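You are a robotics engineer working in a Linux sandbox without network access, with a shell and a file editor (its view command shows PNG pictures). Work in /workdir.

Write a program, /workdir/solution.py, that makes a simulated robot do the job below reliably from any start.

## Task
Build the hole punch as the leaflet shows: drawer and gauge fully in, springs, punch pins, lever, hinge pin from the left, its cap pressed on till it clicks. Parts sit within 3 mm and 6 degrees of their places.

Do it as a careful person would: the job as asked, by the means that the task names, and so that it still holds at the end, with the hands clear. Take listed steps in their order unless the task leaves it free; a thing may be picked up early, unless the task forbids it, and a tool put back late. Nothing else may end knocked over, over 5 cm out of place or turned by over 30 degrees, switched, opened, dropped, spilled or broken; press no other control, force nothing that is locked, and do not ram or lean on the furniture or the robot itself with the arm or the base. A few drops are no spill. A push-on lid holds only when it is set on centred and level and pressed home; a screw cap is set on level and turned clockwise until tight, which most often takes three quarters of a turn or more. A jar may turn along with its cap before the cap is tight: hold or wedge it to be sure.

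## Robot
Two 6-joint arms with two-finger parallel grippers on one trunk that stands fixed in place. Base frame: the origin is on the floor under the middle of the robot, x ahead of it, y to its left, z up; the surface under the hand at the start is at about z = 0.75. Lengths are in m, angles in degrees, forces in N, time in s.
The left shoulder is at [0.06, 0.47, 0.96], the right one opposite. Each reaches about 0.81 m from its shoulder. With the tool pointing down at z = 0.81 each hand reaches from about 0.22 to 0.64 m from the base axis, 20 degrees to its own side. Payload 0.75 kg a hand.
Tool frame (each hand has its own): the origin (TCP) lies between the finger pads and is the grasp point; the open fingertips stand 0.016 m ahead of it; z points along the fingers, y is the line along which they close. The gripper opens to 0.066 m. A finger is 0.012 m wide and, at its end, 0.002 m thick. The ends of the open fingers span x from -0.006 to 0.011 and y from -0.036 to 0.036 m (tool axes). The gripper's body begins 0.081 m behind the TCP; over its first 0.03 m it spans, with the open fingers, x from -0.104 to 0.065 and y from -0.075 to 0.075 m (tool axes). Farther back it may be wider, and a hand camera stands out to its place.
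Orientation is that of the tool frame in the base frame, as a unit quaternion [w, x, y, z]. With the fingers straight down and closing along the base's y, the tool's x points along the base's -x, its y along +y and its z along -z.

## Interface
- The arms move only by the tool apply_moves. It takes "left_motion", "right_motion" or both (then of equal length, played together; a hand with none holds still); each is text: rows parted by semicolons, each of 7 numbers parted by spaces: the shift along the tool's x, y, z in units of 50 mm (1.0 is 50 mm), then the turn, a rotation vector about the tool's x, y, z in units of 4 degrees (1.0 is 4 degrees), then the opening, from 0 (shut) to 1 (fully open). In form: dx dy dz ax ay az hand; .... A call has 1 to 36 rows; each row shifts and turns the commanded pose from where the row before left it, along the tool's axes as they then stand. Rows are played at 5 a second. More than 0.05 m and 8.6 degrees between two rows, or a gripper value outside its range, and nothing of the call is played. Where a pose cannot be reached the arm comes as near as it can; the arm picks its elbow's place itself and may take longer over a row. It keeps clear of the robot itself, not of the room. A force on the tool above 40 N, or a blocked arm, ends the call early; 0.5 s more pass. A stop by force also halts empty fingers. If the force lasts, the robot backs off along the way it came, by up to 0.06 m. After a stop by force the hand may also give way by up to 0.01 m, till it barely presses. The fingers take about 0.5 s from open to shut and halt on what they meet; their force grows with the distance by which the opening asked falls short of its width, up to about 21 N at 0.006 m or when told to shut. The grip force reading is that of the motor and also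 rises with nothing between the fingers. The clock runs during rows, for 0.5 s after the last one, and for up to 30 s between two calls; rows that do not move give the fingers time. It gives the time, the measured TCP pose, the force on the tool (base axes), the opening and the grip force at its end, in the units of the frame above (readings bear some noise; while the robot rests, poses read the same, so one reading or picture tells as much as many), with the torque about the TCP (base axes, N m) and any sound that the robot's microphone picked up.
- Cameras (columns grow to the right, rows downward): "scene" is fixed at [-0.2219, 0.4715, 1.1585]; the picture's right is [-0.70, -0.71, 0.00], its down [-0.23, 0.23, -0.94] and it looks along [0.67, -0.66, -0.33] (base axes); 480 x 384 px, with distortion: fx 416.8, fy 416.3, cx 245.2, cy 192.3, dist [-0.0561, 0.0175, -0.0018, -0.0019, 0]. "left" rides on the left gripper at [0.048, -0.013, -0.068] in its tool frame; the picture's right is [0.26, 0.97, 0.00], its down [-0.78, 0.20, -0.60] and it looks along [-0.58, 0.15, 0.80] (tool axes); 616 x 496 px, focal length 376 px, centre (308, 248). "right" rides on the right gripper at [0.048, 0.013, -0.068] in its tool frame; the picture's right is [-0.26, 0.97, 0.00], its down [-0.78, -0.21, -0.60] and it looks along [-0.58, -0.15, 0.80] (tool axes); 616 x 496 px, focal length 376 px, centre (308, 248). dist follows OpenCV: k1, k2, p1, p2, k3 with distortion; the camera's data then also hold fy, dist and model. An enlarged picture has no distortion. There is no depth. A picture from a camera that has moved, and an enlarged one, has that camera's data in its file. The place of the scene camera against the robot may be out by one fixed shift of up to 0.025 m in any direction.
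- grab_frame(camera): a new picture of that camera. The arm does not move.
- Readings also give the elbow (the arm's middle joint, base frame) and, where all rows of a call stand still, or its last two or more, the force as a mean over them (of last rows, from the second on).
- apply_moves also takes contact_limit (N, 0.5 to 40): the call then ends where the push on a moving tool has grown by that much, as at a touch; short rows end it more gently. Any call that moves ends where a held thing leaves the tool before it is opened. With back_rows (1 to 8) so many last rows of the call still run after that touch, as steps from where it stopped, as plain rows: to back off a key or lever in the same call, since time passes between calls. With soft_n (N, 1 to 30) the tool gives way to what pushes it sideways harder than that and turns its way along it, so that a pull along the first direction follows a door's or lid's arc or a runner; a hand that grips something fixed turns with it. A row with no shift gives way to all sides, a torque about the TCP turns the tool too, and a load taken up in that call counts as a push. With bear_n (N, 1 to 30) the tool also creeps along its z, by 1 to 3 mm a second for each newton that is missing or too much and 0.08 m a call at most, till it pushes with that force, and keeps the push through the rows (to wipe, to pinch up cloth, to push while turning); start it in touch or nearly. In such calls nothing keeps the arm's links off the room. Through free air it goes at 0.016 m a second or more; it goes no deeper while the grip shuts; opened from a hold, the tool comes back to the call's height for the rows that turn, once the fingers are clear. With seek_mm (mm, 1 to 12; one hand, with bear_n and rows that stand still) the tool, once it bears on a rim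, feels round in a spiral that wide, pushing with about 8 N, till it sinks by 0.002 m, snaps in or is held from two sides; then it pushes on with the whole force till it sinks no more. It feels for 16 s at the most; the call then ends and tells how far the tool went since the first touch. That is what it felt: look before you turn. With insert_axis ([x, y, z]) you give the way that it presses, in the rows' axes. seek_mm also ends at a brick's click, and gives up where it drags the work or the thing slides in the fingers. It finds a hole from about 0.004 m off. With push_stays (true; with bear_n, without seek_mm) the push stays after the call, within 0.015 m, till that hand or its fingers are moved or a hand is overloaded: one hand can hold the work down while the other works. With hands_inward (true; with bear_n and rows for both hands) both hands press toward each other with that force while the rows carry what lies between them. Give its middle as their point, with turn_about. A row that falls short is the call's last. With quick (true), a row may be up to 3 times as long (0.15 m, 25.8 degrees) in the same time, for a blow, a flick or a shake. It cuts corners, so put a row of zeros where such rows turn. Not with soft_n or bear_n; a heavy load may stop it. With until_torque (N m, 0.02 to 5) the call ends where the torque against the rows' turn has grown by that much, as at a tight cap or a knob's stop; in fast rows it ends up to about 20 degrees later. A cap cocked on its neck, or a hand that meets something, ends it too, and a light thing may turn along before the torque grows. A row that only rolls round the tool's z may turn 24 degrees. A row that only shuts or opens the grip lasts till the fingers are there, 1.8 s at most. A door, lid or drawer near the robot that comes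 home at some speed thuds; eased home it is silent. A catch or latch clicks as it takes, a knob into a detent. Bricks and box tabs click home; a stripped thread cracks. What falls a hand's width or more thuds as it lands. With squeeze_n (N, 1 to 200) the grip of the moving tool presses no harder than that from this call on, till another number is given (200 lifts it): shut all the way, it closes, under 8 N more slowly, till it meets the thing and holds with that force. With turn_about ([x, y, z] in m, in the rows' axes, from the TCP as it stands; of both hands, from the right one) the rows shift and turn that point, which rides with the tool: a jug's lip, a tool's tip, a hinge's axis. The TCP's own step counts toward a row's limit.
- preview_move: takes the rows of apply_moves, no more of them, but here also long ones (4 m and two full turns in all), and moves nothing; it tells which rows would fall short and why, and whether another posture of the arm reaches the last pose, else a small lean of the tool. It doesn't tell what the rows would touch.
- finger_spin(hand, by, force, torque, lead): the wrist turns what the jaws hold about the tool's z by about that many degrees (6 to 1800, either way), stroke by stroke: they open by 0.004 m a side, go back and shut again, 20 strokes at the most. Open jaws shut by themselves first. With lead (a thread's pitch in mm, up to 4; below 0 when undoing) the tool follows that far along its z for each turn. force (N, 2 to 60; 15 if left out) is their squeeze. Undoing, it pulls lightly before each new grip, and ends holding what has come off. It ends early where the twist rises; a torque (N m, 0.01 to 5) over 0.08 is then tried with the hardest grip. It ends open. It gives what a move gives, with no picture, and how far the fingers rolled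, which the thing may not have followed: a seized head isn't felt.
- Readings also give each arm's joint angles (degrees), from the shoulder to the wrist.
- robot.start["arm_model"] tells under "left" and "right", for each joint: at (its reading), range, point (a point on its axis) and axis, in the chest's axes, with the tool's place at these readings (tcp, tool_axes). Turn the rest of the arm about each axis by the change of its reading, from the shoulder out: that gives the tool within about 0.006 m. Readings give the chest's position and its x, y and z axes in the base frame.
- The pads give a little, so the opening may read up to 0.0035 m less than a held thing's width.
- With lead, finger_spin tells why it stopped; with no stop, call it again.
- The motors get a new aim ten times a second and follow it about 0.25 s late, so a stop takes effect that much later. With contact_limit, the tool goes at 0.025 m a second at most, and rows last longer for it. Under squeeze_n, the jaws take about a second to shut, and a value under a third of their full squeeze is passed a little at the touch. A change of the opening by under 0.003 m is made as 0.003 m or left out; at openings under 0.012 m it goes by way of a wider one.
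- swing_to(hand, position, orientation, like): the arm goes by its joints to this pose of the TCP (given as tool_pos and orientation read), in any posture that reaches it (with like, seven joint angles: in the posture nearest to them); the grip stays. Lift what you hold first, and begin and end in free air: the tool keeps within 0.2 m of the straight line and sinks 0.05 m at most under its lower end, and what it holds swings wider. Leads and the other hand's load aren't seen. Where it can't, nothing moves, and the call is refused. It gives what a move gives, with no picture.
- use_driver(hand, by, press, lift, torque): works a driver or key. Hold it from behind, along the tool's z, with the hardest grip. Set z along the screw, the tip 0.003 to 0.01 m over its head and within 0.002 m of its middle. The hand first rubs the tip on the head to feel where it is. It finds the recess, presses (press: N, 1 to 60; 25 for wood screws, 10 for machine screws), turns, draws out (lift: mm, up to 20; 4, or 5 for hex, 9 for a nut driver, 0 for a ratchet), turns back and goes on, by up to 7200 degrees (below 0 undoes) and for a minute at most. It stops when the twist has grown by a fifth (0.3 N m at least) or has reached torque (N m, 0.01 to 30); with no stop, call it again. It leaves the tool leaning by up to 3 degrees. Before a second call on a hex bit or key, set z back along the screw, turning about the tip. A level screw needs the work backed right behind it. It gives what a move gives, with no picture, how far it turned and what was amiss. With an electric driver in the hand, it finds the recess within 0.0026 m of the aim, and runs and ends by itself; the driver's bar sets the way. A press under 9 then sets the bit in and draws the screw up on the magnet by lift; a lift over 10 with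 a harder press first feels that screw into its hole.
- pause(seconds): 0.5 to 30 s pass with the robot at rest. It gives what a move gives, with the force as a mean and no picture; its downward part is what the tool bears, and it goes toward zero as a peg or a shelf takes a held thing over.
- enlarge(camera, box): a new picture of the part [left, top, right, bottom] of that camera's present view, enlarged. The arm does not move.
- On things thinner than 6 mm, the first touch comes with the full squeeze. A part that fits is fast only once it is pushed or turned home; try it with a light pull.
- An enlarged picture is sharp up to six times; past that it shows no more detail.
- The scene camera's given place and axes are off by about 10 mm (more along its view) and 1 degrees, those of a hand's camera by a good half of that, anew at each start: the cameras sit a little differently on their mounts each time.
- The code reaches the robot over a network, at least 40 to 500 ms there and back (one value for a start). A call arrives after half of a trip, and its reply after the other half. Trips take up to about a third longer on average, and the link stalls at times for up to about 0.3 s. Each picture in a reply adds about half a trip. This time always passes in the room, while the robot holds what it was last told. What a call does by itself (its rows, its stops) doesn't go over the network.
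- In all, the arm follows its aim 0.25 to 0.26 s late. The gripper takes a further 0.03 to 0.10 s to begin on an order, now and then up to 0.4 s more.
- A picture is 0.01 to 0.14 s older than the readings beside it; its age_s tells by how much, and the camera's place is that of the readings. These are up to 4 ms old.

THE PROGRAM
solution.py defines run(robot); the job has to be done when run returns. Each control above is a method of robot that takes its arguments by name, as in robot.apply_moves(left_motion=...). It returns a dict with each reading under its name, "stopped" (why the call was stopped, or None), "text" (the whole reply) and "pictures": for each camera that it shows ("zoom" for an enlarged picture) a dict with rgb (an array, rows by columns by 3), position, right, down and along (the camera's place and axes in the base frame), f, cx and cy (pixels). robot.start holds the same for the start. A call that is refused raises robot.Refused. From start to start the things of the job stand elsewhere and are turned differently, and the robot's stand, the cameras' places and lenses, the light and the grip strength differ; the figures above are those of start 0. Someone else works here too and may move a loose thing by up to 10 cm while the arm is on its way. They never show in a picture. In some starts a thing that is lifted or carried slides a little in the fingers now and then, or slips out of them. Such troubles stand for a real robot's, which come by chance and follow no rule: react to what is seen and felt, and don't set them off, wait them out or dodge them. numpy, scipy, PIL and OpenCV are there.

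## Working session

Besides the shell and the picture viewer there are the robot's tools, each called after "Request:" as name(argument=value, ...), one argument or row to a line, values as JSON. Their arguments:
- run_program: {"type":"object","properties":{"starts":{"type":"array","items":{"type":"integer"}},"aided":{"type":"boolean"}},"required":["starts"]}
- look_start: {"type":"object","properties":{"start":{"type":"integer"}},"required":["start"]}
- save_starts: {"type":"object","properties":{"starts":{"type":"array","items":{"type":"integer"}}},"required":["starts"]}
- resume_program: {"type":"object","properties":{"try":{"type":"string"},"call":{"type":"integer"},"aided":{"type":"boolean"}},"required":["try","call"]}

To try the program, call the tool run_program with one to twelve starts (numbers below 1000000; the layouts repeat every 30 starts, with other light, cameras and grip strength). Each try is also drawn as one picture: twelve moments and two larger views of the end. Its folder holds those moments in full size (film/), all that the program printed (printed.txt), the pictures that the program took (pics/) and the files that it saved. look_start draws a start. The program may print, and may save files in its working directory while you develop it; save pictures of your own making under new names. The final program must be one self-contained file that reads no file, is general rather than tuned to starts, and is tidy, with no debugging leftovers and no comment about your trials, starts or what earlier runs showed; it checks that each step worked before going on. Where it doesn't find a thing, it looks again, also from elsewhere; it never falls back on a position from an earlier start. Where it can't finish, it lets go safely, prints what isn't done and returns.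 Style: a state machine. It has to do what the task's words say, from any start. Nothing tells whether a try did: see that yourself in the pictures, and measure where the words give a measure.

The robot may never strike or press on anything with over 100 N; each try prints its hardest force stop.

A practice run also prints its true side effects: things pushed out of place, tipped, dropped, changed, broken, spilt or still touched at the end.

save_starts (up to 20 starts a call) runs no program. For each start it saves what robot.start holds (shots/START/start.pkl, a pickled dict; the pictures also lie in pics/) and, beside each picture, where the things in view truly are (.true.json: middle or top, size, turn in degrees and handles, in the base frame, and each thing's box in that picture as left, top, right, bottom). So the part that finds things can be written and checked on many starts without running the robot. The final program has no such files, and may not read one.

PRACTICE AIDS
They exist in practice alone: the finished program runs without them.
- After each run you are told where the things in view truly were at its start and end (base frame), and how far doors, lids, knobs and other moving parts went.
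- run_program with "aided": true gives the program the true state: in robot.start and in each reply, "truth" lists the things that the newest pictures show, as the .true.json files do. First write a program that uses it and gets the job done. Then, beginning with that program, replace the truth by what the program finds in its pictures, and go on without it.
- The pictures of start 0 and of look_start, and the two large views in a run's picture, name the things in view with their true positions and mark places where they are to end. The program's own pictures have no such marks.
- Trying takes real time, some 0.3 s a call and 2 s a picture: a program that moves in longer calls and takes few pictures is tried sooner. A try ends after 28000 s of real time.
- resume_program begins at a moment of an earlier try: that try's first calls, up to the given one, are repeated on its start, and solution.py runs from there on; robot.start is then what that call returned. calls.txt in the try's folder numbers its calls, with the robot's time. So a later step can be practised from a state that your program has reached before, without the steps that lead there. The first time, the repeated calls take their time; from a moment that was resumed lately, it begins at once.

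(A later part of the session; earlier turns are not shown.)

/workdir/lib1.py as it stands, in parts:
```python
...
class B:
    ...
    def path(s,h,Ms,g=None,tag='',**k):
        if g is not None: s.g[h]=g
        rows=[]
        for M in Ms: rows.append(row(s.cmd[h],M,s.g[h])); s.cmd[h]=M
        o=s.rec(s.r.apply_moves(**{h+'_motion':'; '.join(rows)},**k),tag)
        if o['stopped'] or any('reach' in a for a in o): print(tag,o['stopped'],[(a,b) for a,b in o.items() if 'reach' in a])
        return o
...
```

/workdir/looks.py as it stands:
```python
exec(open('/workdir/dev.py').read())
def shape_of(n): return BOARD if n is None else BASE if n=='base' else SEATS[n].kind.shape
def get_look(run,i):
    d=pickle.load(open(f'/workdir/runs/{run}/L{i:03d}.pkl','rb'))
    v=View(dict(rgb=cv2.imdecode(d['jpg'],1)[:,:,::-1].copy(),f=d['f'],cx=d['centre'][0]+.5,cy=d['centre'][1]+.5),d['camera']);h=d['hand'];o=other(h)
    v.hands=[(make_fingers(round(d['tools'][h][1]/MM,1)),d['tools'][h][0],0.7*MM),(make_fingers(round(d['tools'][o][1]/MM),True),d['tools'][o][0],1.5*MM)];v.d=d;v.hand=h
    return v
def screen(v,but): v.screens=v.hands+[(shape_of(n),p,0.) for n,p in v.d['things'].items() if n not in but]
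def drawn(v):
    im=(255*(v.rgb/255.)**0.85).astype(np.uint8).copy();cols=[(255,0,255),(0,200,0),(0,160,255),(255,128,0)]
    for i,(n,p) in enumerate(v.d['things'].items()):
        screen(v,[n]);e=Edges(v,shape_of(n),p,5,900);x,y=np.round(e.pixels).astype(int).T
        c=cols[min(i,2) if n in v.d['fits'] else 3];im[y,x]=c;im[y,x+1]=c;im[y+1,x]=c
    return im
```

Request:
run_program(
  starts=[4020,4021,4022,4024,4026,4027,4028,4030,4032,4034,4037,4040],
)

```text
start 4020: the program ran to its end; ended at 1357 s after 637 calls; force stops 0; side effects: none; picture: runs/051_start4020/film.png
truly, at the start (base frame, m): chip drawer middle [0.339, -0.333, 0.771], turned 48.0 degrees; paper gauge middle [0.293, 0.213, 0.773], turned -90.0 degrees; return spring middle [0.492, 0.041, 0.771], turned 38.0 degrees; punch pin middle [0.492, -0.103, 0.783], turned -168.0 degrees; return spring middle [0.48, 0.125, 0.771], turned -90.0 degrees; punch pin middle [0.508, -0.177, 0.783], turned -115.0 degrees; punch lever middle [0.429, 0.225, 0.779], turned -90.0 degrees; hinge pin middle [0.435, -0.316, 0.774], turned 0.0 degrees; pin cap middle [0.49, -0.328, 0.774], turned -157.0 degrees; punch base middle [0.375, -0.05, 0.806], turned -90.0 degrees; punch parts board middle [0.395, -0.05, 0.765], turned -90.0 degrees; stationery drawer middle [0.364, 0.0, 0.637], slid to 0.0 (shut 0.0, open 0.27); punch leaflet middle [0.663, -0.062, 0.883], turned -88.0 degrees
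truly, at the end (base frame, m): chip drawer middle [0.392, -0.063, 0.775], turned -89.0 degrees; paper gauge middle [0.343, -0.033, 0.782], turned -89.0 degrees; return spring middle [0.391, -0.085, 0.812], turned 7.0 degrees; punch pin middle [0.39, -0.016, 0.808], turned 167.0 degrees; return spring middle [0.39, -0.015, 0.812], turned -71.0 degrees; punch pin middle [0.391, -0.086, 0.808], turned -160.0 degrees; punch lever middle [0.376, -0.051, 0.838], turned -89.0 degrees; hinge pin middle [0.421, -0.05, 0.84], turned -179.0 degrees; pin cap middle [0.422, -0.115, 0.84], turned -179.0 degrees; punch base middle [0.377, -0.051, 0.806], turned -89.0 degrees; index card middle [0.66, 0.32, 0.751], turned -87.0 degrees; punch parts board middle [0.395, -0.05, 0.765], turned -90.0 degrees
truly, parts that move: stationery drawer slides from 0 (shut) to 270 (open) mm: 0 at the start, 0 to 0 on the way, 0 at the end; white-clipped folder cover turns from 0 (shut) to 182 (open) degrees: -0 at the start, -0 to -0 on the way, -0 at the end; navy folder cover turns from 0 (shut) to 182 (open) degrees: -0 at the start, -0 to -0 on the way, -0 at the end
The hole punch is built.

start 4021: the program ran to its end; ended at 1170 s after 600 calls; force stops 0; side effects: none; picture: runs/051_start4021/film.png
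truly, at the start (base frame, m): chip drawer middle [0.255, -0.311, 0.771], turned -90.0 degrees; paper gauge middle [0.272, 0.27, 0.773], turned 86.0 degrees; return spring middle [0.418, 0.043, 0.771], turned -125.0 degrees; punch pin middle [0.471, -0.124, 0.783], turned 171.0 degrees; return spring middle [0.465, 0.163, 0.771], turned -157.0 degrees; punch pin middle [0.419, -0.218, 0.783], turned -47.0 degrees; punch lever middle [0.379, 0.225, 0.779], turned -90.0 degrees; hinge pin middle [0.384, -0.316, 0.774], turned 0.0 degrees; pin cap middle [0.44, -0.328, 0.774], turned -157.0 degrees; punch base middle [0.325, -0.05, 0.806], turned -90.0 degrees; punch parts board middle [0.345, -0.05, 0.765], turned -90.0 degrees; punch leaflet middle [0.596, -0.069, 0.883], turned -90.0 degrees; index card middle [0.61, 0.32, 0.751], turned -87.0 degrees
truly, at the end (base frame, m): paper gauge middle [0.292, -0.035, 0.782], turned -90.0 degrees; return spring middle [0.34, -0.088, 0.812], turned -125.0 degrees; punch pin middle [0.34, -0.018, 0.808], turned -170.0 degrees; return spring middle [0.34, -0.018, 0.812], turned -158.0 degrees; punch pin middle [0.34, -0.088, 0.808], turned 32.0 degrees; punch lever middle [0.325, -0.054, 0.838], turned -90.0 degrees; hinge pin middle [0.37, -0.053, 0.84], turned -180.0 degrees; punch base middle [0.326, -0.053, 0.806], turned -90.0 degrees; punch parts board middle [0.345, -0.05, 0.765], turned -90.0 degrees
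truly, parts that move: white-clipped folder cover turns from 0 (shut) to 182 (open) degrees: -0 at the start, -0 to -0 on the way, -0 at the end; navy folder cover turns from 0 (shut) to 182 (open) degrees: -0 at the start, -0 to -0 on the way, -0 at the end
The hole punch is built.

start 4022: the program ran to its end; ended at 971 s after 562 calls; force stops 0; side effects: none; picture: runs/051_start4022/film.png
truly, at the start (base frame, m): chip drawer middle [0.382, -0.209, 0.771], turned -61.0 degrees; paper gauge middle [0.356, 0.392, 0.775], turned -115.0 degrees; return spring middle [0.543, 0.136, 0.771], turned 50.0 degrees; punch pin middle [0.562, -0.056, 0.783], turned 58.0 degrees; return spring middle [0.565, 0.197, 0.771], turned -53.0 degrees; punch pin middle [0.515, -0.09, 0.783], turned -55.0 degrees; punch lever middle [0.479, 0.325, 0.779], turned -90.0 degrees; hinge pin middle [0.485, -0.216, 0.774], turned 0.0 degrees; pin cap middle [0.54, -0.228, 0.774], turned -157.0 degrees; punch base middle [0.425, 0.05, 0.806], turned -90.0 degrees; punch parts board middle [0.445, 0.05, 0.765], turned -90.0 degrees; cleaning drawer middle [0.414, -0.7, 0.637], slid to 0.0 (shut 0.0, open 0.27); stationery drawer middle [0.414, 0.1, 0.637], slid to 0.0 (shut 0.0, open 0.27); dusting cloth middle [0.683, -0.768, 0.833], its own corners [[0.811, -0.751, 0.825], [0.8, -0.737, 0.83], [0.802, -0.734, 0.836], [0.802, -0.76, 0.841]], 27% lying open; punch leaflet middle [0.706, 0.033, 0.883], turned -92.0 degrees
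truly, at the end (base frame, m): chip drawer middle [0.44, 0.036, 0.775], turned -90.0 degrees; paper gauge middle [0.392, 0.067, 0.782], turned -90.0 degrees; return spring middle [0.44, 0.014, 0.812], turned 83.0 degrees; punch pin middle [0.44, 0.084, 0.808], turned 56.0 degrees; return spring middle [0.44, 0.084, 0.812], turned -55.0 degrees; punch pin middle [0.44, 0.014, 0.808], turned -70.0 degrees; punch lever middle [0.425, 0.049, 0.838], turned -90.0 degrees; hinge pin middle [0.47, 0.049, 0.84], turned 0.0 degrees; pin cap middle [0.47, -0.016, 0.84], turned 180.0 degrees; punch base middle [0.426, 0.049, 0.806], turned -90.0 degrees
truly, parts that move: cleaning drawer slides from 0 (shut) to 270 (open) mm: 0 at the start, 0 to 0 on the way, 0 at the end; stationery drawer slides from 0 (shut) to 270 (open) mm: 0 at the start, 0 to 0 on the way, 0 at the end; manila folder cover turns from 0 (shut) to 182 (open) degrees: -0 at the start, -0 to -0 on the way, -0 at the end; white-clipped folder cover turns from 0 (shut) to 182 (open) degrees: -0 at the start, -0 to -0 on the way, -0 at the end; navy folder cover turns from 0 (shut) to 182 (open) degrees: -0 at the start, -0 to -0 on the way, -0 at the end
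The hole punch is built.

start 4024: the program ran to its end; ended at 1154 s after 658 calls; force stops 0; side effects: none; picture: runs/051_start4024/film.png
truly, at the start (base frame, m): chip drawer middle [0.344, -0.339, 0.771], turned -109.0 degrees; paper gauge middle [0.293, 0.213, 0.773], turned -90.0 degrees; return spring middle [0.487, 0.031, 0.771], turned -100.0 degrees; punch pin middle [0.491, -0.111, 0.783], turned -127.0 degrees; return spring middle [0.516, 0.16, 0.771], turned -47.0 degrees; punch pin middle [0.473, -0.214, 0.783], turned 175.0 degrees; punch lever middle [0.429, 0.225, 0.779], turned -90.0 degrees; hinge pin middle [0.435, -0.316, 0.774], turned 0.0 degrees; pin cap middle [0.49, -0.328, 0.774], turned -157.0 degrees; punch base middle [0.375, -0.05, 0.806], turned -90.0 degrees; punch parts board middle [0.395, -0.05, 0.765], turned -90.0 degrees; punch leaflet middle [0.654, -0.075, 0.883], turned -90.0 degrees; stationery drawer middle [0.364, 0.0, 0.637], slid to 0.0 (shut 0.0, open 0.27)
truly, at the end (base frame, m): chip drawer middle [0.39, -0.064, 0.775], turned -89.0 degrees; paper gauge middle [0.341, -0.034, 0.782], turned -89.0 degrees; return spring middle [0.39, -0.087, 0.812], turned 173.0 degrees; punch pin middle [0.389, -0.017, 0.808], turned -127.0 degrees; return spring middle [0.389, -0.017, 0.812], turned -18.0 degrees; punch pin middle [0.39, -0.087, 0.808], turned -154.0 degrees; punch lever middle [0.375, -0.052, 0.838], turned -89.0 degrees; hinge pin middle [0.419, -0.051, 0.84], turned 1.0 degrees; pin cap middle [0.42, -0.116, 0.84], turned 1.0 degrees; index card middle [0.66, 0.32, 0.751], turned -87.0 degrees; punch base middle [0.375, -0.052, 0.806], turned -89.0 degrees; punch parts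 board middle [0.395, -0.05, 0.765], turned -90.0 degrees
truly, parts that move: stationery drawer slides from 0 (shut) to 270 (open) mm: 0 at the start, 0 to 0 on the way, 0 at the end; white-clipped folder cover turns from 0 (shut) to 182 (open) degrees: -0 at the start, -0 to -0 on the way, -0 at the end; navy folder cover turns from 0 (shut) to 182 (open) degrees: -0 at the start, -0 to -0 on the way, -0 at the end
Trouble in insert: the right hand was stopped on its way: stopped in row 9 (right hand): the held thing left the tool; the commanded pose is now the measured one
Trouble in check: the right spring sits wrongly
The hole punch is built.

start 4026: the program ran to its end; ended at 1302 s after 653 calls; force stops 2, the hardest at 40 N; side effects: none; picture: runs/051_start4026/film.png
truly, at the start (base frame, m): chip drawer middle [0.342, -0.466, 0.768], turned 121.0 degrees; paper gauge middle [0.293, 0.163, 0.773], turned -90.0 degrees; return spring middle [0.519, 0.039, 0.771], turned -169.0 degrees; punch pin middle [0.501, -0.177, 0.783], turned 103.0 degrees; return spring middle [0.48, 0.075, 0.771], turned -90.0 degrees; punch pin middle [0.47, -0.216, 0.783], turned 66.0 degrees; punch lever middle [0.429, 0.175, 0.779], turned -90.0 degrees; hinge pin middle [0.434, -0.366, 0.774], turned 0.0 degrees; pin cap middle [0.49, -0.378, 0.774], turned -157.0 degrees; punch base middle [0.375, -0.1, 0.806], turned -90.0 degrees; punch parts board middle [0.395, -0.1, 0.765], turned -90.0 degrees; punch leaflet middle [0.663, -0.131, 0.883], turned -85.0 degrees; index card middle [0.66, 0.27, 0.751], turned -87.0 degrees
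truly, at the end (base frame, m): chip drawer middle [0.389, -0.114, 0.775], turned -90.0 degrees; paper gauge middle [0.341, -0.083, 0.782], turned -90.0 degrees; return spring middle [0.388, -0.136, 0.812], turned 132.0 degrees; punch pin middle [0.389, -0.066, 0.808], turned 91.0 degrees; return spring middle [0.389, -0.067, 0.812], turned -45.0 degrees; punch pin middle [0.389, -0.136, 0.808], turned -41.0 degrees; punch lever middle [0.374, -0.101, 0.838], turned -90.0 degrees; hinge pin middle [0.419, -0.101, 0.84], turned 0.0 degrees; pin cap middle [0.419, -0.166, 0.84], turned 0.0 degrees; punch base middle [0.375, -0.101, 0.806], turned -90.0 degrees; punch parts board middle [0.395, -0.1, 0.765], turned -90.0 degrees
truly, parts that move: stationery drawer slides from 0 (shut) to 270 (open) mm: 0 at the start, 0 to 0 on the way, 0 at the end; white-clipped folder cover turns from 0 (shut) to 182 (open) degrees: -0 at the start, -0 to -0 on the way, -0 at the end; navy folder cover turns from 0 (shut) to 182 (open) degrees: -0 at the start, -0 to -0 on the way, -0 at the end; manila folder cover turns from 0 (shut) to 182 (open) degrees: -0 at the start, -0 to -0 on the way, -0 at the end
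Trouble in pick: the drawer is not where it was
Trouble in relay: the robot stopped: stopped in row 5 (right hand): the force on the tool passed its limit at 40 N (the readings are from after the stop); the commanded pose is now the measured one
Trouble in pick: the robot stopped: stopped in row 5 (right hand): the force on the tool passed its limit at 40 N (the readings are from after the stop); the commanded pose is now the measured one
The hole punch is built.

start 4027: the program ran to its end; ended at 1185 s after 621 calls; force stops 0; side effects: none; picture: runs/051_start4027/film.png
truly, at the start (base frame, m): chip drawer middle [0.327, -0.325, 0.771], turned -111.0 degrees; paper gauge middle [0.293, 0.263, 0.773], turned -90.0 degrees; return spring middle [0.5, 0.071, 0.771], turned 102.0 degrees; punch pin middle [0.487, -0.125, 0.783], turned -90.0 degrees; return spring middle [0.497, 0.201, 0.771], turned 6.0 degrees; punch pin middle [0.46, -0.158, 0.783], turned 101.0 degrees; punch lever middle [0.429, 0.275, 0.779], turned -90.0 degrees; hinge pin middle [0.435, -0.266, 0.774], turned 0.0 degrees; pin cap middle [0.49, -0.278, 0.774], turned -157.0 degrees; punch base middle [0.375, 0.0, 0.806], turned -90.0 degrees; punch parts board middle [0.395, 0.0, 0.765], turned -90.0 degrees; punch leaflet middle [0.659, 0.017, 0.883], turned -92.0 degrees
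truly, at the end (base frame, m): paper gauge middle [0.342, 0.018, 0.782], turned -90.0 degrees; return spring middle [0.389, -0.035, 0.812], turned 94.0 degrees; punch pin middle [0.39, 0.034, 0.808], turned -103.0 degrees; return spring middle [0.389, 0.034, 0.812], turned 77.0 degrees; punch pin middle [0.389, -0.036, 0.808], turned 12.0 degrees; punch lever middle [0.375, 0.0, 0.838], turned -90.0 degrees; hinge pin middle [0.42, 0.0, 0.84], turned 0.0 degrees
truly, parts that move: stationery drawer slides from 0 (shut) to 270 (open) mm: 0 at the start, 0 to 0 on the way, 0 at the end; white-clipped folder cover turns from 0 (shut) to 182 (open) degrees: -0 at the start, -0 to -0 on the way, -0 at the end; navy folder cover turns from 0 (shut) to 182 (open) degrees: -0 at the start, -0 to -0 on the way, -0 at the end
The hole punch is built.

start 4028: the program ran to its end; ended at 1086 s after 602 calls; force stops 0; side effects: none; picture: runs/051_start4028/film.png
truly, at the start (base frame, m): chip drawer middle [0.292, -0.329, 0.771], turned 149.0 degrees; paper gauge middle [0.24, 0.25, 0.773], turned -91.0 degrees; return spring middle [0.417, -0.002, 0.771], turned 5.0 degrees; punch pin middle [0.453, -0.169, 0.783], turned -89.0 degrees; return spring middle [0.445, 0.061, 0.771], turned 61.0 degrees; punch pin middle [0.437, -0.275, 0.783], turned -90.0 degrees; punch lever middle [0.379, 0.175, 0.779], turned -90.0 degrees; hinge pin middle [0.384, -0.366, 0.774], turned 0.0 degrees; pin cap middle [0.44, -0.378, 0.774], turned -157.0 degrees; punch base middle [0.325, -0.1, 0.806], turned -90.0 degrees; punch parts board middle [0.345, -0.1, 0.765], turned -90.0 degrees; punch leaflet middle [0.603, -0.123, 0.883], turned -92.0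 degrees; index card middle [0.61, 0.27, 0.751], turned -87.0 degrees
truly, at the end (base frame, m): chip drawer middle [0.341, -0.116, 0.775], turned -91.0 degrees; paper gauge middle [0.294, -0.085, 0.782], turned -91.0 degrees; return spring middle [0.341, -0.139, 0.812], turned -7.0 degrees; punch pin middle [0.342, -0.069, 0.808], turned -180.0 degrees; return spring middle [0.343, -0.069, 0.812], turned 94.0 degrees; punch pin middle [0.341, -0.138, 0.808], turned -60.0 degrees; punch lever middle [0.326, -0.104, 0.838], turned -91.0 degrees; hinge pin middle [0.371, -0.104, 0.84], turned -1.0 degrees; punch base middle [0.328, -0.104, 0.806], turned -91.0 degrees; punch parts board middle [0.345, -0.1, 0.765], turned -90.0 degrees; index card middle [0.61, 0.27, 0.751], turned -87.0 degrees; punch leaflet middle [0.603, -0.123, 0.883], turned -92.0 degrees
truly, parts that move: white-clipped folder cover turns from 0 (shut) to 182 (open) degrees: -0 at the start, -0 to -0 on the way, -0 at the end; navy folder cover turns from 0 (shut) to 182 (open) degrees: -0 at the start, -0 to -0 on the way, -0 at the end
The hole punch is built.

start 4030: the program ran to its end; ended at 1050 s after 604 calls; force stops 0; side effects: none; picture: runs/051_start4030/film.png
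truly, at the start (base frame, m): chip drawer middle [0.296, -0.316, 0.771], turned -93.0 degrees; paper gauge middle [0.299, 0.247, 0.773], turned -77.0 degrees; return spring middle [0.5, 0.098, 0.771], turned 113.0 degrees; punch pin middle [0.517, -0.089, 0.783], turned 38.0 degrees; return spring middle [0.51, 0.206, 0.771], turned -35.0 degrees; punch pin middle [0.472, -0.148, 0.783], turned 93.0 degrees; punch lever middle [0.429, 0.275, 0.779], turned -90.0 degrees; hinge pin middle [0.434, -0.266, 0.774], turned 0.0 degrees; pin cap middle [0.49, -0.278, 0.774], turned -157.0 degrees; punch base middle [0.375, 0.0, 0.806], turned -90.0 degrees; punch parts board middle [0.395, 0.0, 0.765], turned -90.0 degrees; punch leaflet middle [0.663, 0.021, 0.883], turned -94.0 degrees
truly, at the end (base frame, m): chip drawer middle [0.389, -0.013, 0.775], turned -90.0 degrees; paper gauge middle [0.341, 0.017, 0.782], turned -90.0 degrees; return spring middle [0.389, -0.036, 0.812], turned 94.0 degrees; punch pin middle [0.39, 0.034, 0.808], turned 53.0 degrees; return spring middle [0.389, 0.034, 0.812], turned -27.0 degrees; punch pin middle [0.39, -0.035, 0.808], turned 176.0 degrees; punch lever middle [0.375, -0.001, 0.838], turned -90.0 degrees; hinge pin middle [0.419, -0.001, 0.84], turned 0.0 degrees; pin cap middle [0.419, -0.066, 0.84], turned 179.0 degrees; index card middle [0.66, 0.37, 0.751], turned -87.0 degrees
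truly, parts that move: stationery drawer slides from 0 (shut) to 270 (open) mm: 0 at the start, 0 to 0 on the way, 0 at the end; white-clipped folder cover turns from 0 (shut) to 182 (open) degrees: -0 at the start, -0 to -0 on the way, -0 at the end; navy folder cover turns from 0 (shut) to 182 (open) degrees: -0 at the start, -0 to -0 on the way, -0 at the end
The hole punch is built.

start 4032: the program ran to its end; ended at 1124 s after 639 calls; force stops 0; side effects: none; picture: runs/051_start4032/film.png
truly, at the start (base frame, m): chip drawer middle [0.251, -0.337, 0.771], turned -96.0 degrees; paper gauge middle [0.271, 0.279, 0.773], turned 108.0 degrees; return spring middle [0.428, 0.019, 0.771], turned -109.0 degrees; punch pin middle [0.445, -0.091, 0.783], turned -41.0 degrees; return spring middle [0.45, 0.088, 0.771], turned -166.0 degrees; punch pin middle [0.411, -0.153, 0.783], turned -152.0 degrees; punch lever middle [0.379, 0.225, 0.779], turned -90.0 degrees; hinge pin middle [0.384, -0.316, 0.774], turned 0.0 degrees; pin cap middle [0.44, -0.328, 0.774], turned -157.0 degrees; punch base middle [0.325, -0.05, 0.806], turned -90.0 degrees; punch parts board middle [0.345, -0.05, 0.765], turned -90.0 degrees; punch leaflet middle [0.611, -0.025, 0.883], turned -93.0 degrees; index card middle [0.61, 0.32, 0.751], turned -87.0 degrees
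truly, at the end (base frame, m): chip drawer middle [0.34, -0.064, 0.775], turned -90.0 degrees; paper gauge middle [0.292, -0.034, 0.782], turned -90.0 degrees; return spring middle [0.339, -0.086, 0.812], turned -66.0 degrees; punch pin middle [0.34, -0.017, 0.808], turned -74.0 degrees; return spring middle [0.34, -0.017, 0.812], turned -163.0 degrees; punch pin middle [0.34, -0.087, 0.808], turned -137.0 degrees; punch lever middle [0.325, -0.052, 0.838], turned -90.0 degrees; hinge pin middle [0.37, -0.051, 0.84], turned 0.0 degrees; pin cap middle [0.37, -0.116, 0.84], turned 176.0 degrees; index card middle [0.61, 0.32, 0.751], turned -87.0 degrees; punch base middle [0.326, -0.052, 0.806], turned -90.0 degrees; punch parts board middle [0.345, -0.05, 0.765], turned -90.0 degrees
truly, parts that move: white-clipped folder cover turns from 0 (shut) to 182 (open) degrees: -0 at the start, -0 to -0 on the way, -0 at the end; navy folder cover turns from 0 (shut) to 182 (open) degrees: -0 at the start, -0 to -0 on the way, -0 at the end
Trouble in insert: the left hand was stopped on its way: stopped in row 6 (left hand): the held thing left the tool; the commanded pose is now the measured one
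The hole punch is built.

start 4034: the program ran to its end; ended at 1158 s after 640 calls; force stops 0; side effects: none; picture: runs/051_start4034/film.png
truly, at the start (base frame, m): chip drawer middle [0.255, -0.311, 0.771], turned -90.0 degrees; paper gauge middle [0.264, 0.2, 0.773], turned -90.0 degrees; return spring middle [0.434, 0.048, 0.771], turned 71.0 degrees; punch pin middle [0.472, -0.123, 0.783], turned -137.0 degrees; return spring middle [0.459, 0.132, 0.771], turned 121.0 degrees; punch pin middle [0.423, -0.21, 0.783], turned -136.0 degrees; punch lever middle [0.379, 0.225, 0.779], turned -90.0 degrees; hinge pin middle [0.384, -0.316, 0.774], turned 0.0 degrees; pin cap middle [0.44, -0.328, 0.774], turned -157.0 degrees; punch base middle [0.325, -0.05, 0.806], turned -90.0 degrees; punch parts board middle [0.345, -0.05, 0.765], turned -90.0 degrees; punch leaflet middle [0.613, -0.073, 0.883], turned -95.0 degrees
truly, at the end (base frame, m): paper gauge middle [0.292, -0.033, 0.782], turned -90.0 degrees; return spring middle [0.339, -0.087, 0.812], turned 53.0 degrees; punch pin middle [0.34, -0.016, 0.808], turned -138.0 degrees; return spring middle [0.339, -0.016, 0.812], turned -108.0 degrees; punch pin middle [0.339, -0.086, 0.808], turned -103.0 degrees; punch lever middle [0.324, -0.051, 0.838], turned -90.0 degrees; hinge pin middle [0.369, -0.051, 0.84], turned 180.0 degrees; index card middle [0.61, 0.32, 0.751], turned -87.0 degrees; punch base middle [0.326, -0.051, 0.806], turned -90.0 degrees; punch parts board middle [0.345, -0.05, 0.765], turned -90.0 degrees
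truly, parts that move: white-clipped folder cover turns from 0 (shut) to 182 (open) degrees: -0 at the start, -0 to -0 on the way, -0 at the end; navy folder cover turns from 0 (shut) to 182 (open) degrees: -0 at the start, -0 to -0 on the way, -0 at the end
Trouble in pick: the left spring is not where it was
The hole punch is built.

start 4037: the program ran to its end; ended at 1327 s after 763 calls; force stops 0; side effects: none; picture: runs/051_start4037/film.png
truly, at the start (base frame, m): chip drawer middle [0.355, -0.261, 0.771], turned -90.0 degrees; paper gauge middle [0.343, 0.263, 0.773], turned -90.0 degrees; return spring middle [0.563, 0.172, 0.771], turned -25.0 degrees; punch pin middle [0.532, -0.073, 0.783], turned -35.0 degrees; return spring middle [0.556, 0.207, 0.771], turned -71.0 degrees; punch pin middle [0.537, -0.175, 0.783], turned -90.0 degrees; punch lever middle [0.479, 0.275, 0.779], turned -90.0 degrees; hinge pin middle [0.484, -0.266, 0.774], turned 0.0 degrees; pin cap middle [0.54, -0.278, 0.774], turned -157.0 degrees; punch base middle [0.425, 0.0, 0.806], turned -90.0 degrees; punch parts board middle [0.445, 0.0, 0.765], turned -90.0 degrees; punch leaflet middle [0.703, -0.016, 0.883], turned -89.0 degrees; stationery drawer middle [0.414, 0.05, 0.637], slid to 0.0 (shut 0.0, open 0.27)
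truly, at the end (base frame, m): chip drawer middle [0.441, -0.014, 0.775], turned -90.0 degrees; paper gauge middle [0.393, 0.016, 0.782], turned -90.0 degrees; return spring middle [0.44, -0.037, 0.812], turned -70.0 degrees; punch pin middle [0.441, 0.033, 0.808], turned -50.0 degrees; return spring middle [0.44, 0.033, 0.812], turned -75.0 degrees; punch pin middle [0.441, -0.037, 0.808], turned -123.0 degrees; punch lever middle [0.426, -0.002, 0.838], turned -90.0 degrees; hinge pin middle [0.471, -0.001, 0.84], turned 0.0 degrees; pin cap middle [0.471, -0.066, 0.84], turned 180.0 degrees
truly, parts that move: stationery drawer slides from 0 (shut) to 270 (open) mm: 0 at the start, 0 to 0 on the way, 0 at the end; white-clipped folder cover turns from 0 (shut) to 182 (open) degrees: -0 at the start, -0 to -0 on the way, -0 at the end; navy folder cover turns from 0 (shut) to 182 (open) degrees: -0 at the start, -0 to -0 on the way, -0 at the end
Trouble in insert: the lever does not come into line
Trouble in insert: the left hand was stopped on its way: stopped in row 16 (left hand): the held thing left the tool; the commanded pose is now the measured one
The hole punch is built.

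start 4040: the program ran to its end; ended at 1242 s after 611 calls; force stops 0; side effects: none; picture: runs/051_start4040/film.png
truly, at the start (base frame, m): chip drawer middle [0.255, -0.361, 0.771], turned -90.0 degrees; paper gauge middle [0.264, 0.161, 0.773], turned -55.0 degrees; return spring middle [0.467, 0.048, 0.771], turned 45.0 degrees; punch pin middle [0.464, -0.187, 0.783], turned -3.0 degrees; return spring middle [0.416, 0.102, 0.771], turned -95.0 degrees; punch pin middle [0.418, -0.229, 0.783], turned 88.0 degrees; punch lever middle [0.379, 0.175, 0.779], turned -90.0 degrees; hinge pin middle [0.384, -0.366, 0.774], turned 0.0 degrees; pin cap middle [0.44, -0.378, 0.774], turned -157.0 degrees; punch base middle [0.325, -0.1, 0.806], turned -90.0 degrees; punch parts board middle [0.345, -0.1, 0.765], turned -90.0 degrees; punch leaflet middle [0.595, -0.1, 0.883], turned -90.0 degrees; index card middle [0.61, 0.27, 0.751], turned -87.0 degrees
truly, at the end (base frame, m): chip drawer middle [0.339, -0.114, 0.775], turned -90.0 degrees; paper gauge middle [0.291, -0.083, 0.782], turned -90.0 degrees; return spring middle [0.34, -0.136, 0.812], turned -15.0 degrees; punch pin middle [0.34, -0.066, 0.808], turned -93.0 degrees; return spring middle [0.34, -0.067, 0.812], turned 11.0 degrees; punch pin middle [0.339, -0.136, 0.808], turned -47.0 degrees; punch lever middle [0.324, -0.101, 0.838], turned -90.0 degrees; hinge pin middle [0.369, -0.101, 0.84], turned 0.0 degrees; pin cap middle [0.369, -0.166, 0.84], turned 179.0 degrees; punch base middle [0.325, -0.101, 0.806], turned -90.0 degrees; punch parts board middle [0.345, -0.1, 0.765], turned -90.0 degrees; index card middle [0.61, 0.27, 0.751], turned -87.0 degrees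; punch leaflet middle [0.595, -0.1, 0.883], turned -90.0 degrees
truly, parts that move: white-clipped folder cover turns from 0 (shut) to 182 (open) degrees: -0 at the start, -0 to -0 on the way, -0 at the end; navy folder cover turns from 0 (shut) to 182 (open) degrees: -0 at the start, -0 to -0 on the way, -0 at the end
The hole punch is built.
```

```bash
cd /workdir; ls runs | tail -14; ls runs/051_start4021; ls runs/051_start4021/film; ls runs/051_start4021/pics | tail -12; cat v7.py; cat show.py; cmp <(cat src/[a-y]_*.py | grep -v "#DBG") solution.py && echo "solution = plain build"
```

```text
050_start3025
050_start3028
051_start4020
051_start4021
051_start4022
051_start4024
051_start4026
051_start4027
051_start4028
051_start4030
051_start4032
051_start4034
051_start4037
051_start4040
calls.txt
film
film.png
pics
printed.txt
solution.py
00_0s.png
01_37s.png
02_96s.png
03_151s.png
04_214s.png
05_273s.png
06_380s.png
07_469s.png
08_655s.png
09_899s.png
10_1001s.png
11_1170s.png
644_right.json
644_right.png
645_zoom.json
645_zoom.png
646_right.json
646_right.png
647_zoom.json
647_zoom.png
649_right.json
649_right.png
650_zoom.json
650_zoom.png
# last enlarged look at the cap in each run, without any overlay
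exec(open('/workdir/looks.py').read())
ims=[];tags=[]
for r in sorted(glob.glob('/workdir/runs/'+sys.argv[1]+'*')):
    L=[int(l.split()[1][1:]) for l in open(r+'/out.txt') if len(l.split())>3 and l.split()[1][0]=='L' and l.split()[1][1:].isdigit() and sys.argv[2]+':' in l and 'z1.0' not in l]
    v=get_look(os.path.basename(r),L[-1]);ims.append((255*(v.rgb/255.)**0.7).astype(np.uint8));tags.append(r.split('start')[1])
sheet(ims,4,tags=tags,scale=0.62)
exec(open('/workdir/looks.py').read())
I=[int(a) for a in sys.argv[2].split(',')]
sheet([drawn(get_look(sys.argv[1],i)) for i in I],int(sys.argv[3]) if len(sys.argv)>3 else 3,tags=I,scale=float(sys.argv[4]) if len(sys.argv)>4 else 0.85)
solution = plain build
```

View /workdir/runs/051_start4026/film.png

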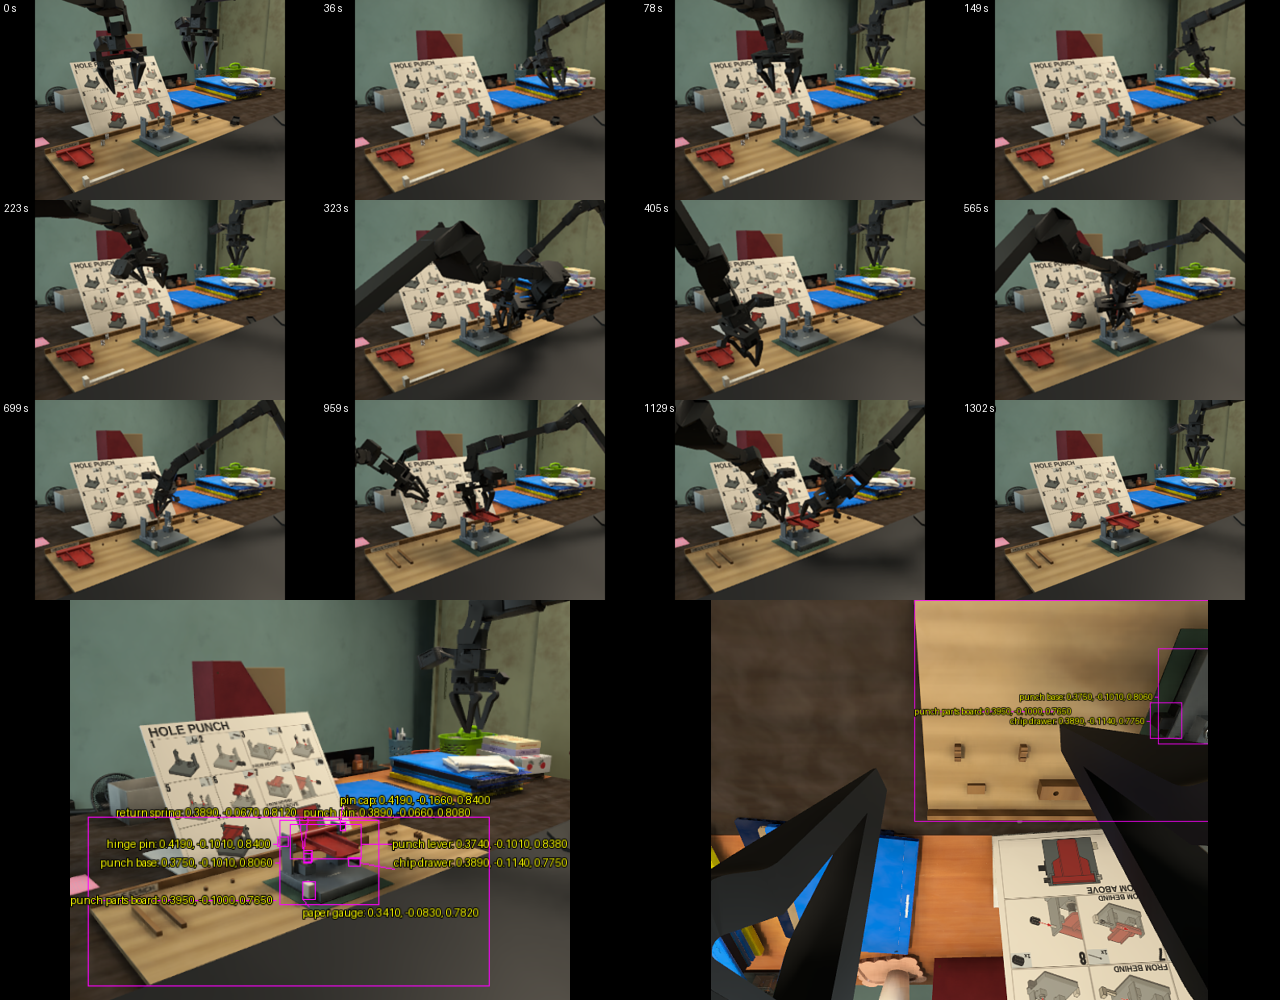

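```bash
cd /workdir; grep -n -i "force on the tool\|passed its" runs/051_start4026/calls.txt | cut -c1-260; head -3 runs/051_start4026/calls.txt | cut -c1-260; sed -n 55,150p runs/051_start4026/calls.txt | cut -c1-170
```

```text
1 0.8 s swing_to
2 1.7 s swing_to
3 5.6 s apply_moves
55 160.0 s apply_moves
56 160.2 s grab_frame
57 196.5 s apply_moves
58 196.7 s grab_frame
59 197.1 s enlarge
60 200.5 s apply_moves
61 200.6 s enlarge
62 202.9 s apply_moves
63 205.4 s apply_moves
64 207.0 s apply_moves
65 207.9 s swing_to
66 210.5 s apply_moves
67 217.3 s apply_moves
68 223.4 s apply_moves
69 223.6 s grab_frame
70 229.9 s apply_moves
71 233.8 s apply_moves
72 234.0 s grab_frame
73 234.3 s enlarge
74 237.1 s apply_moves
75 237.2 s enlarge
76 239.8 s apply_moves
77 242.5 s apply_moves
78 244.5 s apply_moves
79 246.7 s apply_moves
80 248.2 s apply_moves
81 249.1 s swing_to
82 251.8 s apply_moves
83 255.7 s apply_moves
84 261.8 s apply_moves
85 262.0 s grab_frame
86 268.4 s apply_moves
87 272.4 s apply_moves
88 272.5 s grab_frame
89 272.9 s enlarge
90 275.7 s apply_moves
91 275.8 s enlarge
92 278.1 s apply_moves
93 280.9 s apply_moves
94 283.1 s apply_moves
95 285.2 s apply_moves
96 287.3 s apply_moves
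97 290.9 s apply_moves
98 292.6 s apply_moves
99 295.9 s apply_moves
100 296.0 s enlarge
101 304.2 s apply_moves
102 307.9 s apply_moves
103 308.0 s grab_frame
104 314.4 s apply_moves
105 314.6 s grab_frame
106 317.6 s apply_moves
107 317.7 s grab_frame
108 318.2 s enlarge
109 319.4 s grab_frame
110 319.9 s enlarge
111 322.9 s apply_moves
112 323.1 s enlarge
113 324.3 s enlarge
114 326.7 s apply_moves
115 326.8 s enlarge
116 328.1 s enlarge
117 330.4 s apply_moves
118 330.6 s enlarge
119 331.9 s enlarge
120 334.6 s apply_moves
121 337.1 s apply_moves
122 339.1 s apply_moves
123 339.3 s enlarge
124 340.5 s enlarge
125 344.1 s apply_moves
126 344.2 s enlarge
127 344.7 s enlarge
128 347.5 s apply_moves
129 350.4 s apply_moves
130 350.5 s grab_frame
131 350.9 s enlarge
132 357.2 s apply_moves
133 359.7 s apply_moves
134 359.9 s grab_frame
135 360.3 s enlarge
136 364.3 s apply_moves
137 364.4 s grab_frame
138 366.9 s apply_moves
139 369.9 s apply_moves
140 370.2 s grab_frame
141 373.2 s apply_moves
142 373.4 s grab_frame
143 376.7 s apply_moves
144 376.9 s grab_frame
145 379.6 s apply_moves
146 379.8 s grab_frame
147 380.2 s enlarge
148 384.9 s apply_moves
149 385.1 s grab_frame
150 385.5 s enlarge
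```

```bash
cd /workdir; for r in runs/051_*; do echo "$r: $(grep -i -c 'click\|snap' $r/calls.txt) $(grep -i -o 'heard[^;]*\|sound[^;]*' $r/calls.txt | sort | uniq -c | tr '\n' ' ' | cut -c1-200)"; done; cat looks.py
```

```text
runs/051_start4020: 0 
runs/051_start4021: 0 
runs/051_start4022: 0 
runs/051_start4024: 0 
runs/051_start4026: 0 
runs/051_start4027: 0 
runs/051_start4028: 0 
runs/051_start4030: 0 
runs/051_start4032: 0 
runs/051_start4034: 0 
runs/051_start4037: 0 
runs/051_start4040: 0 
exec(open('/workdir/dev.py').read())
def shape_of(n): return BOARD if n is None else BASE if n=='base' else SEATS[n].kind.shape
def get_look(run,i):
    d=pickle.load(open(f'/workdir/runs/{run}/L{i:03d}.pkl','rb'))
    v=View(dict(rgb=cv2.imdecode(d['jpg'],1)[:,:,::-1].copy(),f=d['f'],cx=d['centre'][0]+.5,cy=d['centre'][1]+.5),d['camera']);h=d['hand'];o=other(h)
    v.hands=[(make_fingers(round(d['tools'][h][1]/MM,1)),d['tools'][h][0],0.7*MM),(make_fingers(round(d['tools'][o][1]/MM),True),d['tools'][o][0],1.5*MM)];v.d=d;v.hand=h
    return v
def screen(v,but): v.screens=v.hands+[(shape_of(n),p,0.) for n,p in v.d['things'].items() if n not in but]
def drawn(v):
    im=(255*(v.rgb/255.)**0.85).astype(np.uint8).copy();cols=[(255,0,255),(0,200,0),(0,160,255),(255,128,0)]
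    for i,(n,p) in enumerate(v.d['things'].items()):
        screen(v,[n]);e=Edges(v,shape_of(n),p,5,900);x,y=np.round(e.pixels).astype(int).T
        c=cols[min(i,2) if n in v.d['fits'] else 3];im[y,x]=c;im[y,x+1]=c;im[y+1,x]=c
    return im
```

```bash
cd /workdir; ls runs/051_start4026/pics | sed -n 1,110p | grep png | tr '\n' ' '; cat > plainsheet.py <<'EOF'
# contact sheet of pictures from plain runs
import sys,glob,os,cv2,numpy as np
def sheet(files,cols,scale,out='/workdir/pics/a.png',tags=None):
    ims=[]
    for i,f in enumerate(files):
        im=cv2.imread(f);im=(255*(im/255.)**0.7).astype(np.uint8);im=cv2.resize(im,(int(616*scale),int(496*scale)),interpolation=cv2.INTER_AREA)
        cv2.putText(im,tags[i] if tags else os.path.basename(f)[:-4],(4,16),0,0.5,(0,255,255),1);ims.append(im)
    while len(ims)%cols: ims.append(ims[0]*0)
    cv2.imwrite(out,np.vstack([np.hstack(ims[i:i+cols]) for i in range(0,len(ims),cols)]))
if __name__=='__main__':
    r=sys.argv[1];F=[glob.glob(f'/workdir/runs/{r}/pics/{int(k):03d}_*.png')[0] for k in sys.argv[2].split(',')]
    sheet(F,int(sys.argv[3]),float(sys.argv[4]))
EOF
grep -n "def _picture\|def listen" -A12 src/g_arm.py
```

```text
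000_left.png 000_right.png 000_scene.png 009_right.png 011_right.png 014_right.png 015_right.png 018_right.png 021_right.png 024_right.png 027_right.png 029_right.png 035_left.png 037_left.png 039_left.png 040_left.png 043_left.png 046_left.png 048_left.png 051_left.png 053_left.png 057_right.png 058_zoom.png 064_left.png 068_right.png 070_right.png 073_right.png 076_right.png 077_zoom.png 079_zoom.png 089_left.png 092_right.png 093_zoom.png 096_zoom.png 107_left.png 111_right.png 112_zoom.png 114_zoom.png 124_zoom.png 128_right.png 130_left.png 132_left.png 133_zoom.png 134_right.png 135_zoom.png 138_zoom.png 139_zoom.png 141_zoom.png 142_zoom.png 144_zoom.png 145_zoom.png 149_zoom.png 150_zoom.png 153_zoom.png 154_zoom.png 98:    def listen(self, reply):
99-        sounds = " ".join(line for line in reply["text"].splitlines() if line.startswith("heard"))
100-        self.clicked = self.clicked or "snap" in sounds or "click" in sounds
101-        return reply
102-
103-    def anchor(self, hand):
104-        """Sets the robot's aim outright to where the arm stands, so that the rows count from a known pose."""
105-        arm = self.arms[hand]
106-        arm.aim = arm.resting_aim()
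107-        aim = arm.shoulder @ forward(arm.aim)
108-        try:
109-            self.take(self.robot.swing_to(hand=hand, position=aim[:3, 3].tolist(),
110-                                          orientation=np.roll(Rotation.from_matrix(aim[:3, :3]).as_quat(), 1).tolist()))
```

```bash
cd /workdir; python3 plainsheet.py 051_start4026 57,58,68,76,77,79,92,93,96,111,112,114 4 0.62
```

```text
(no output)
```

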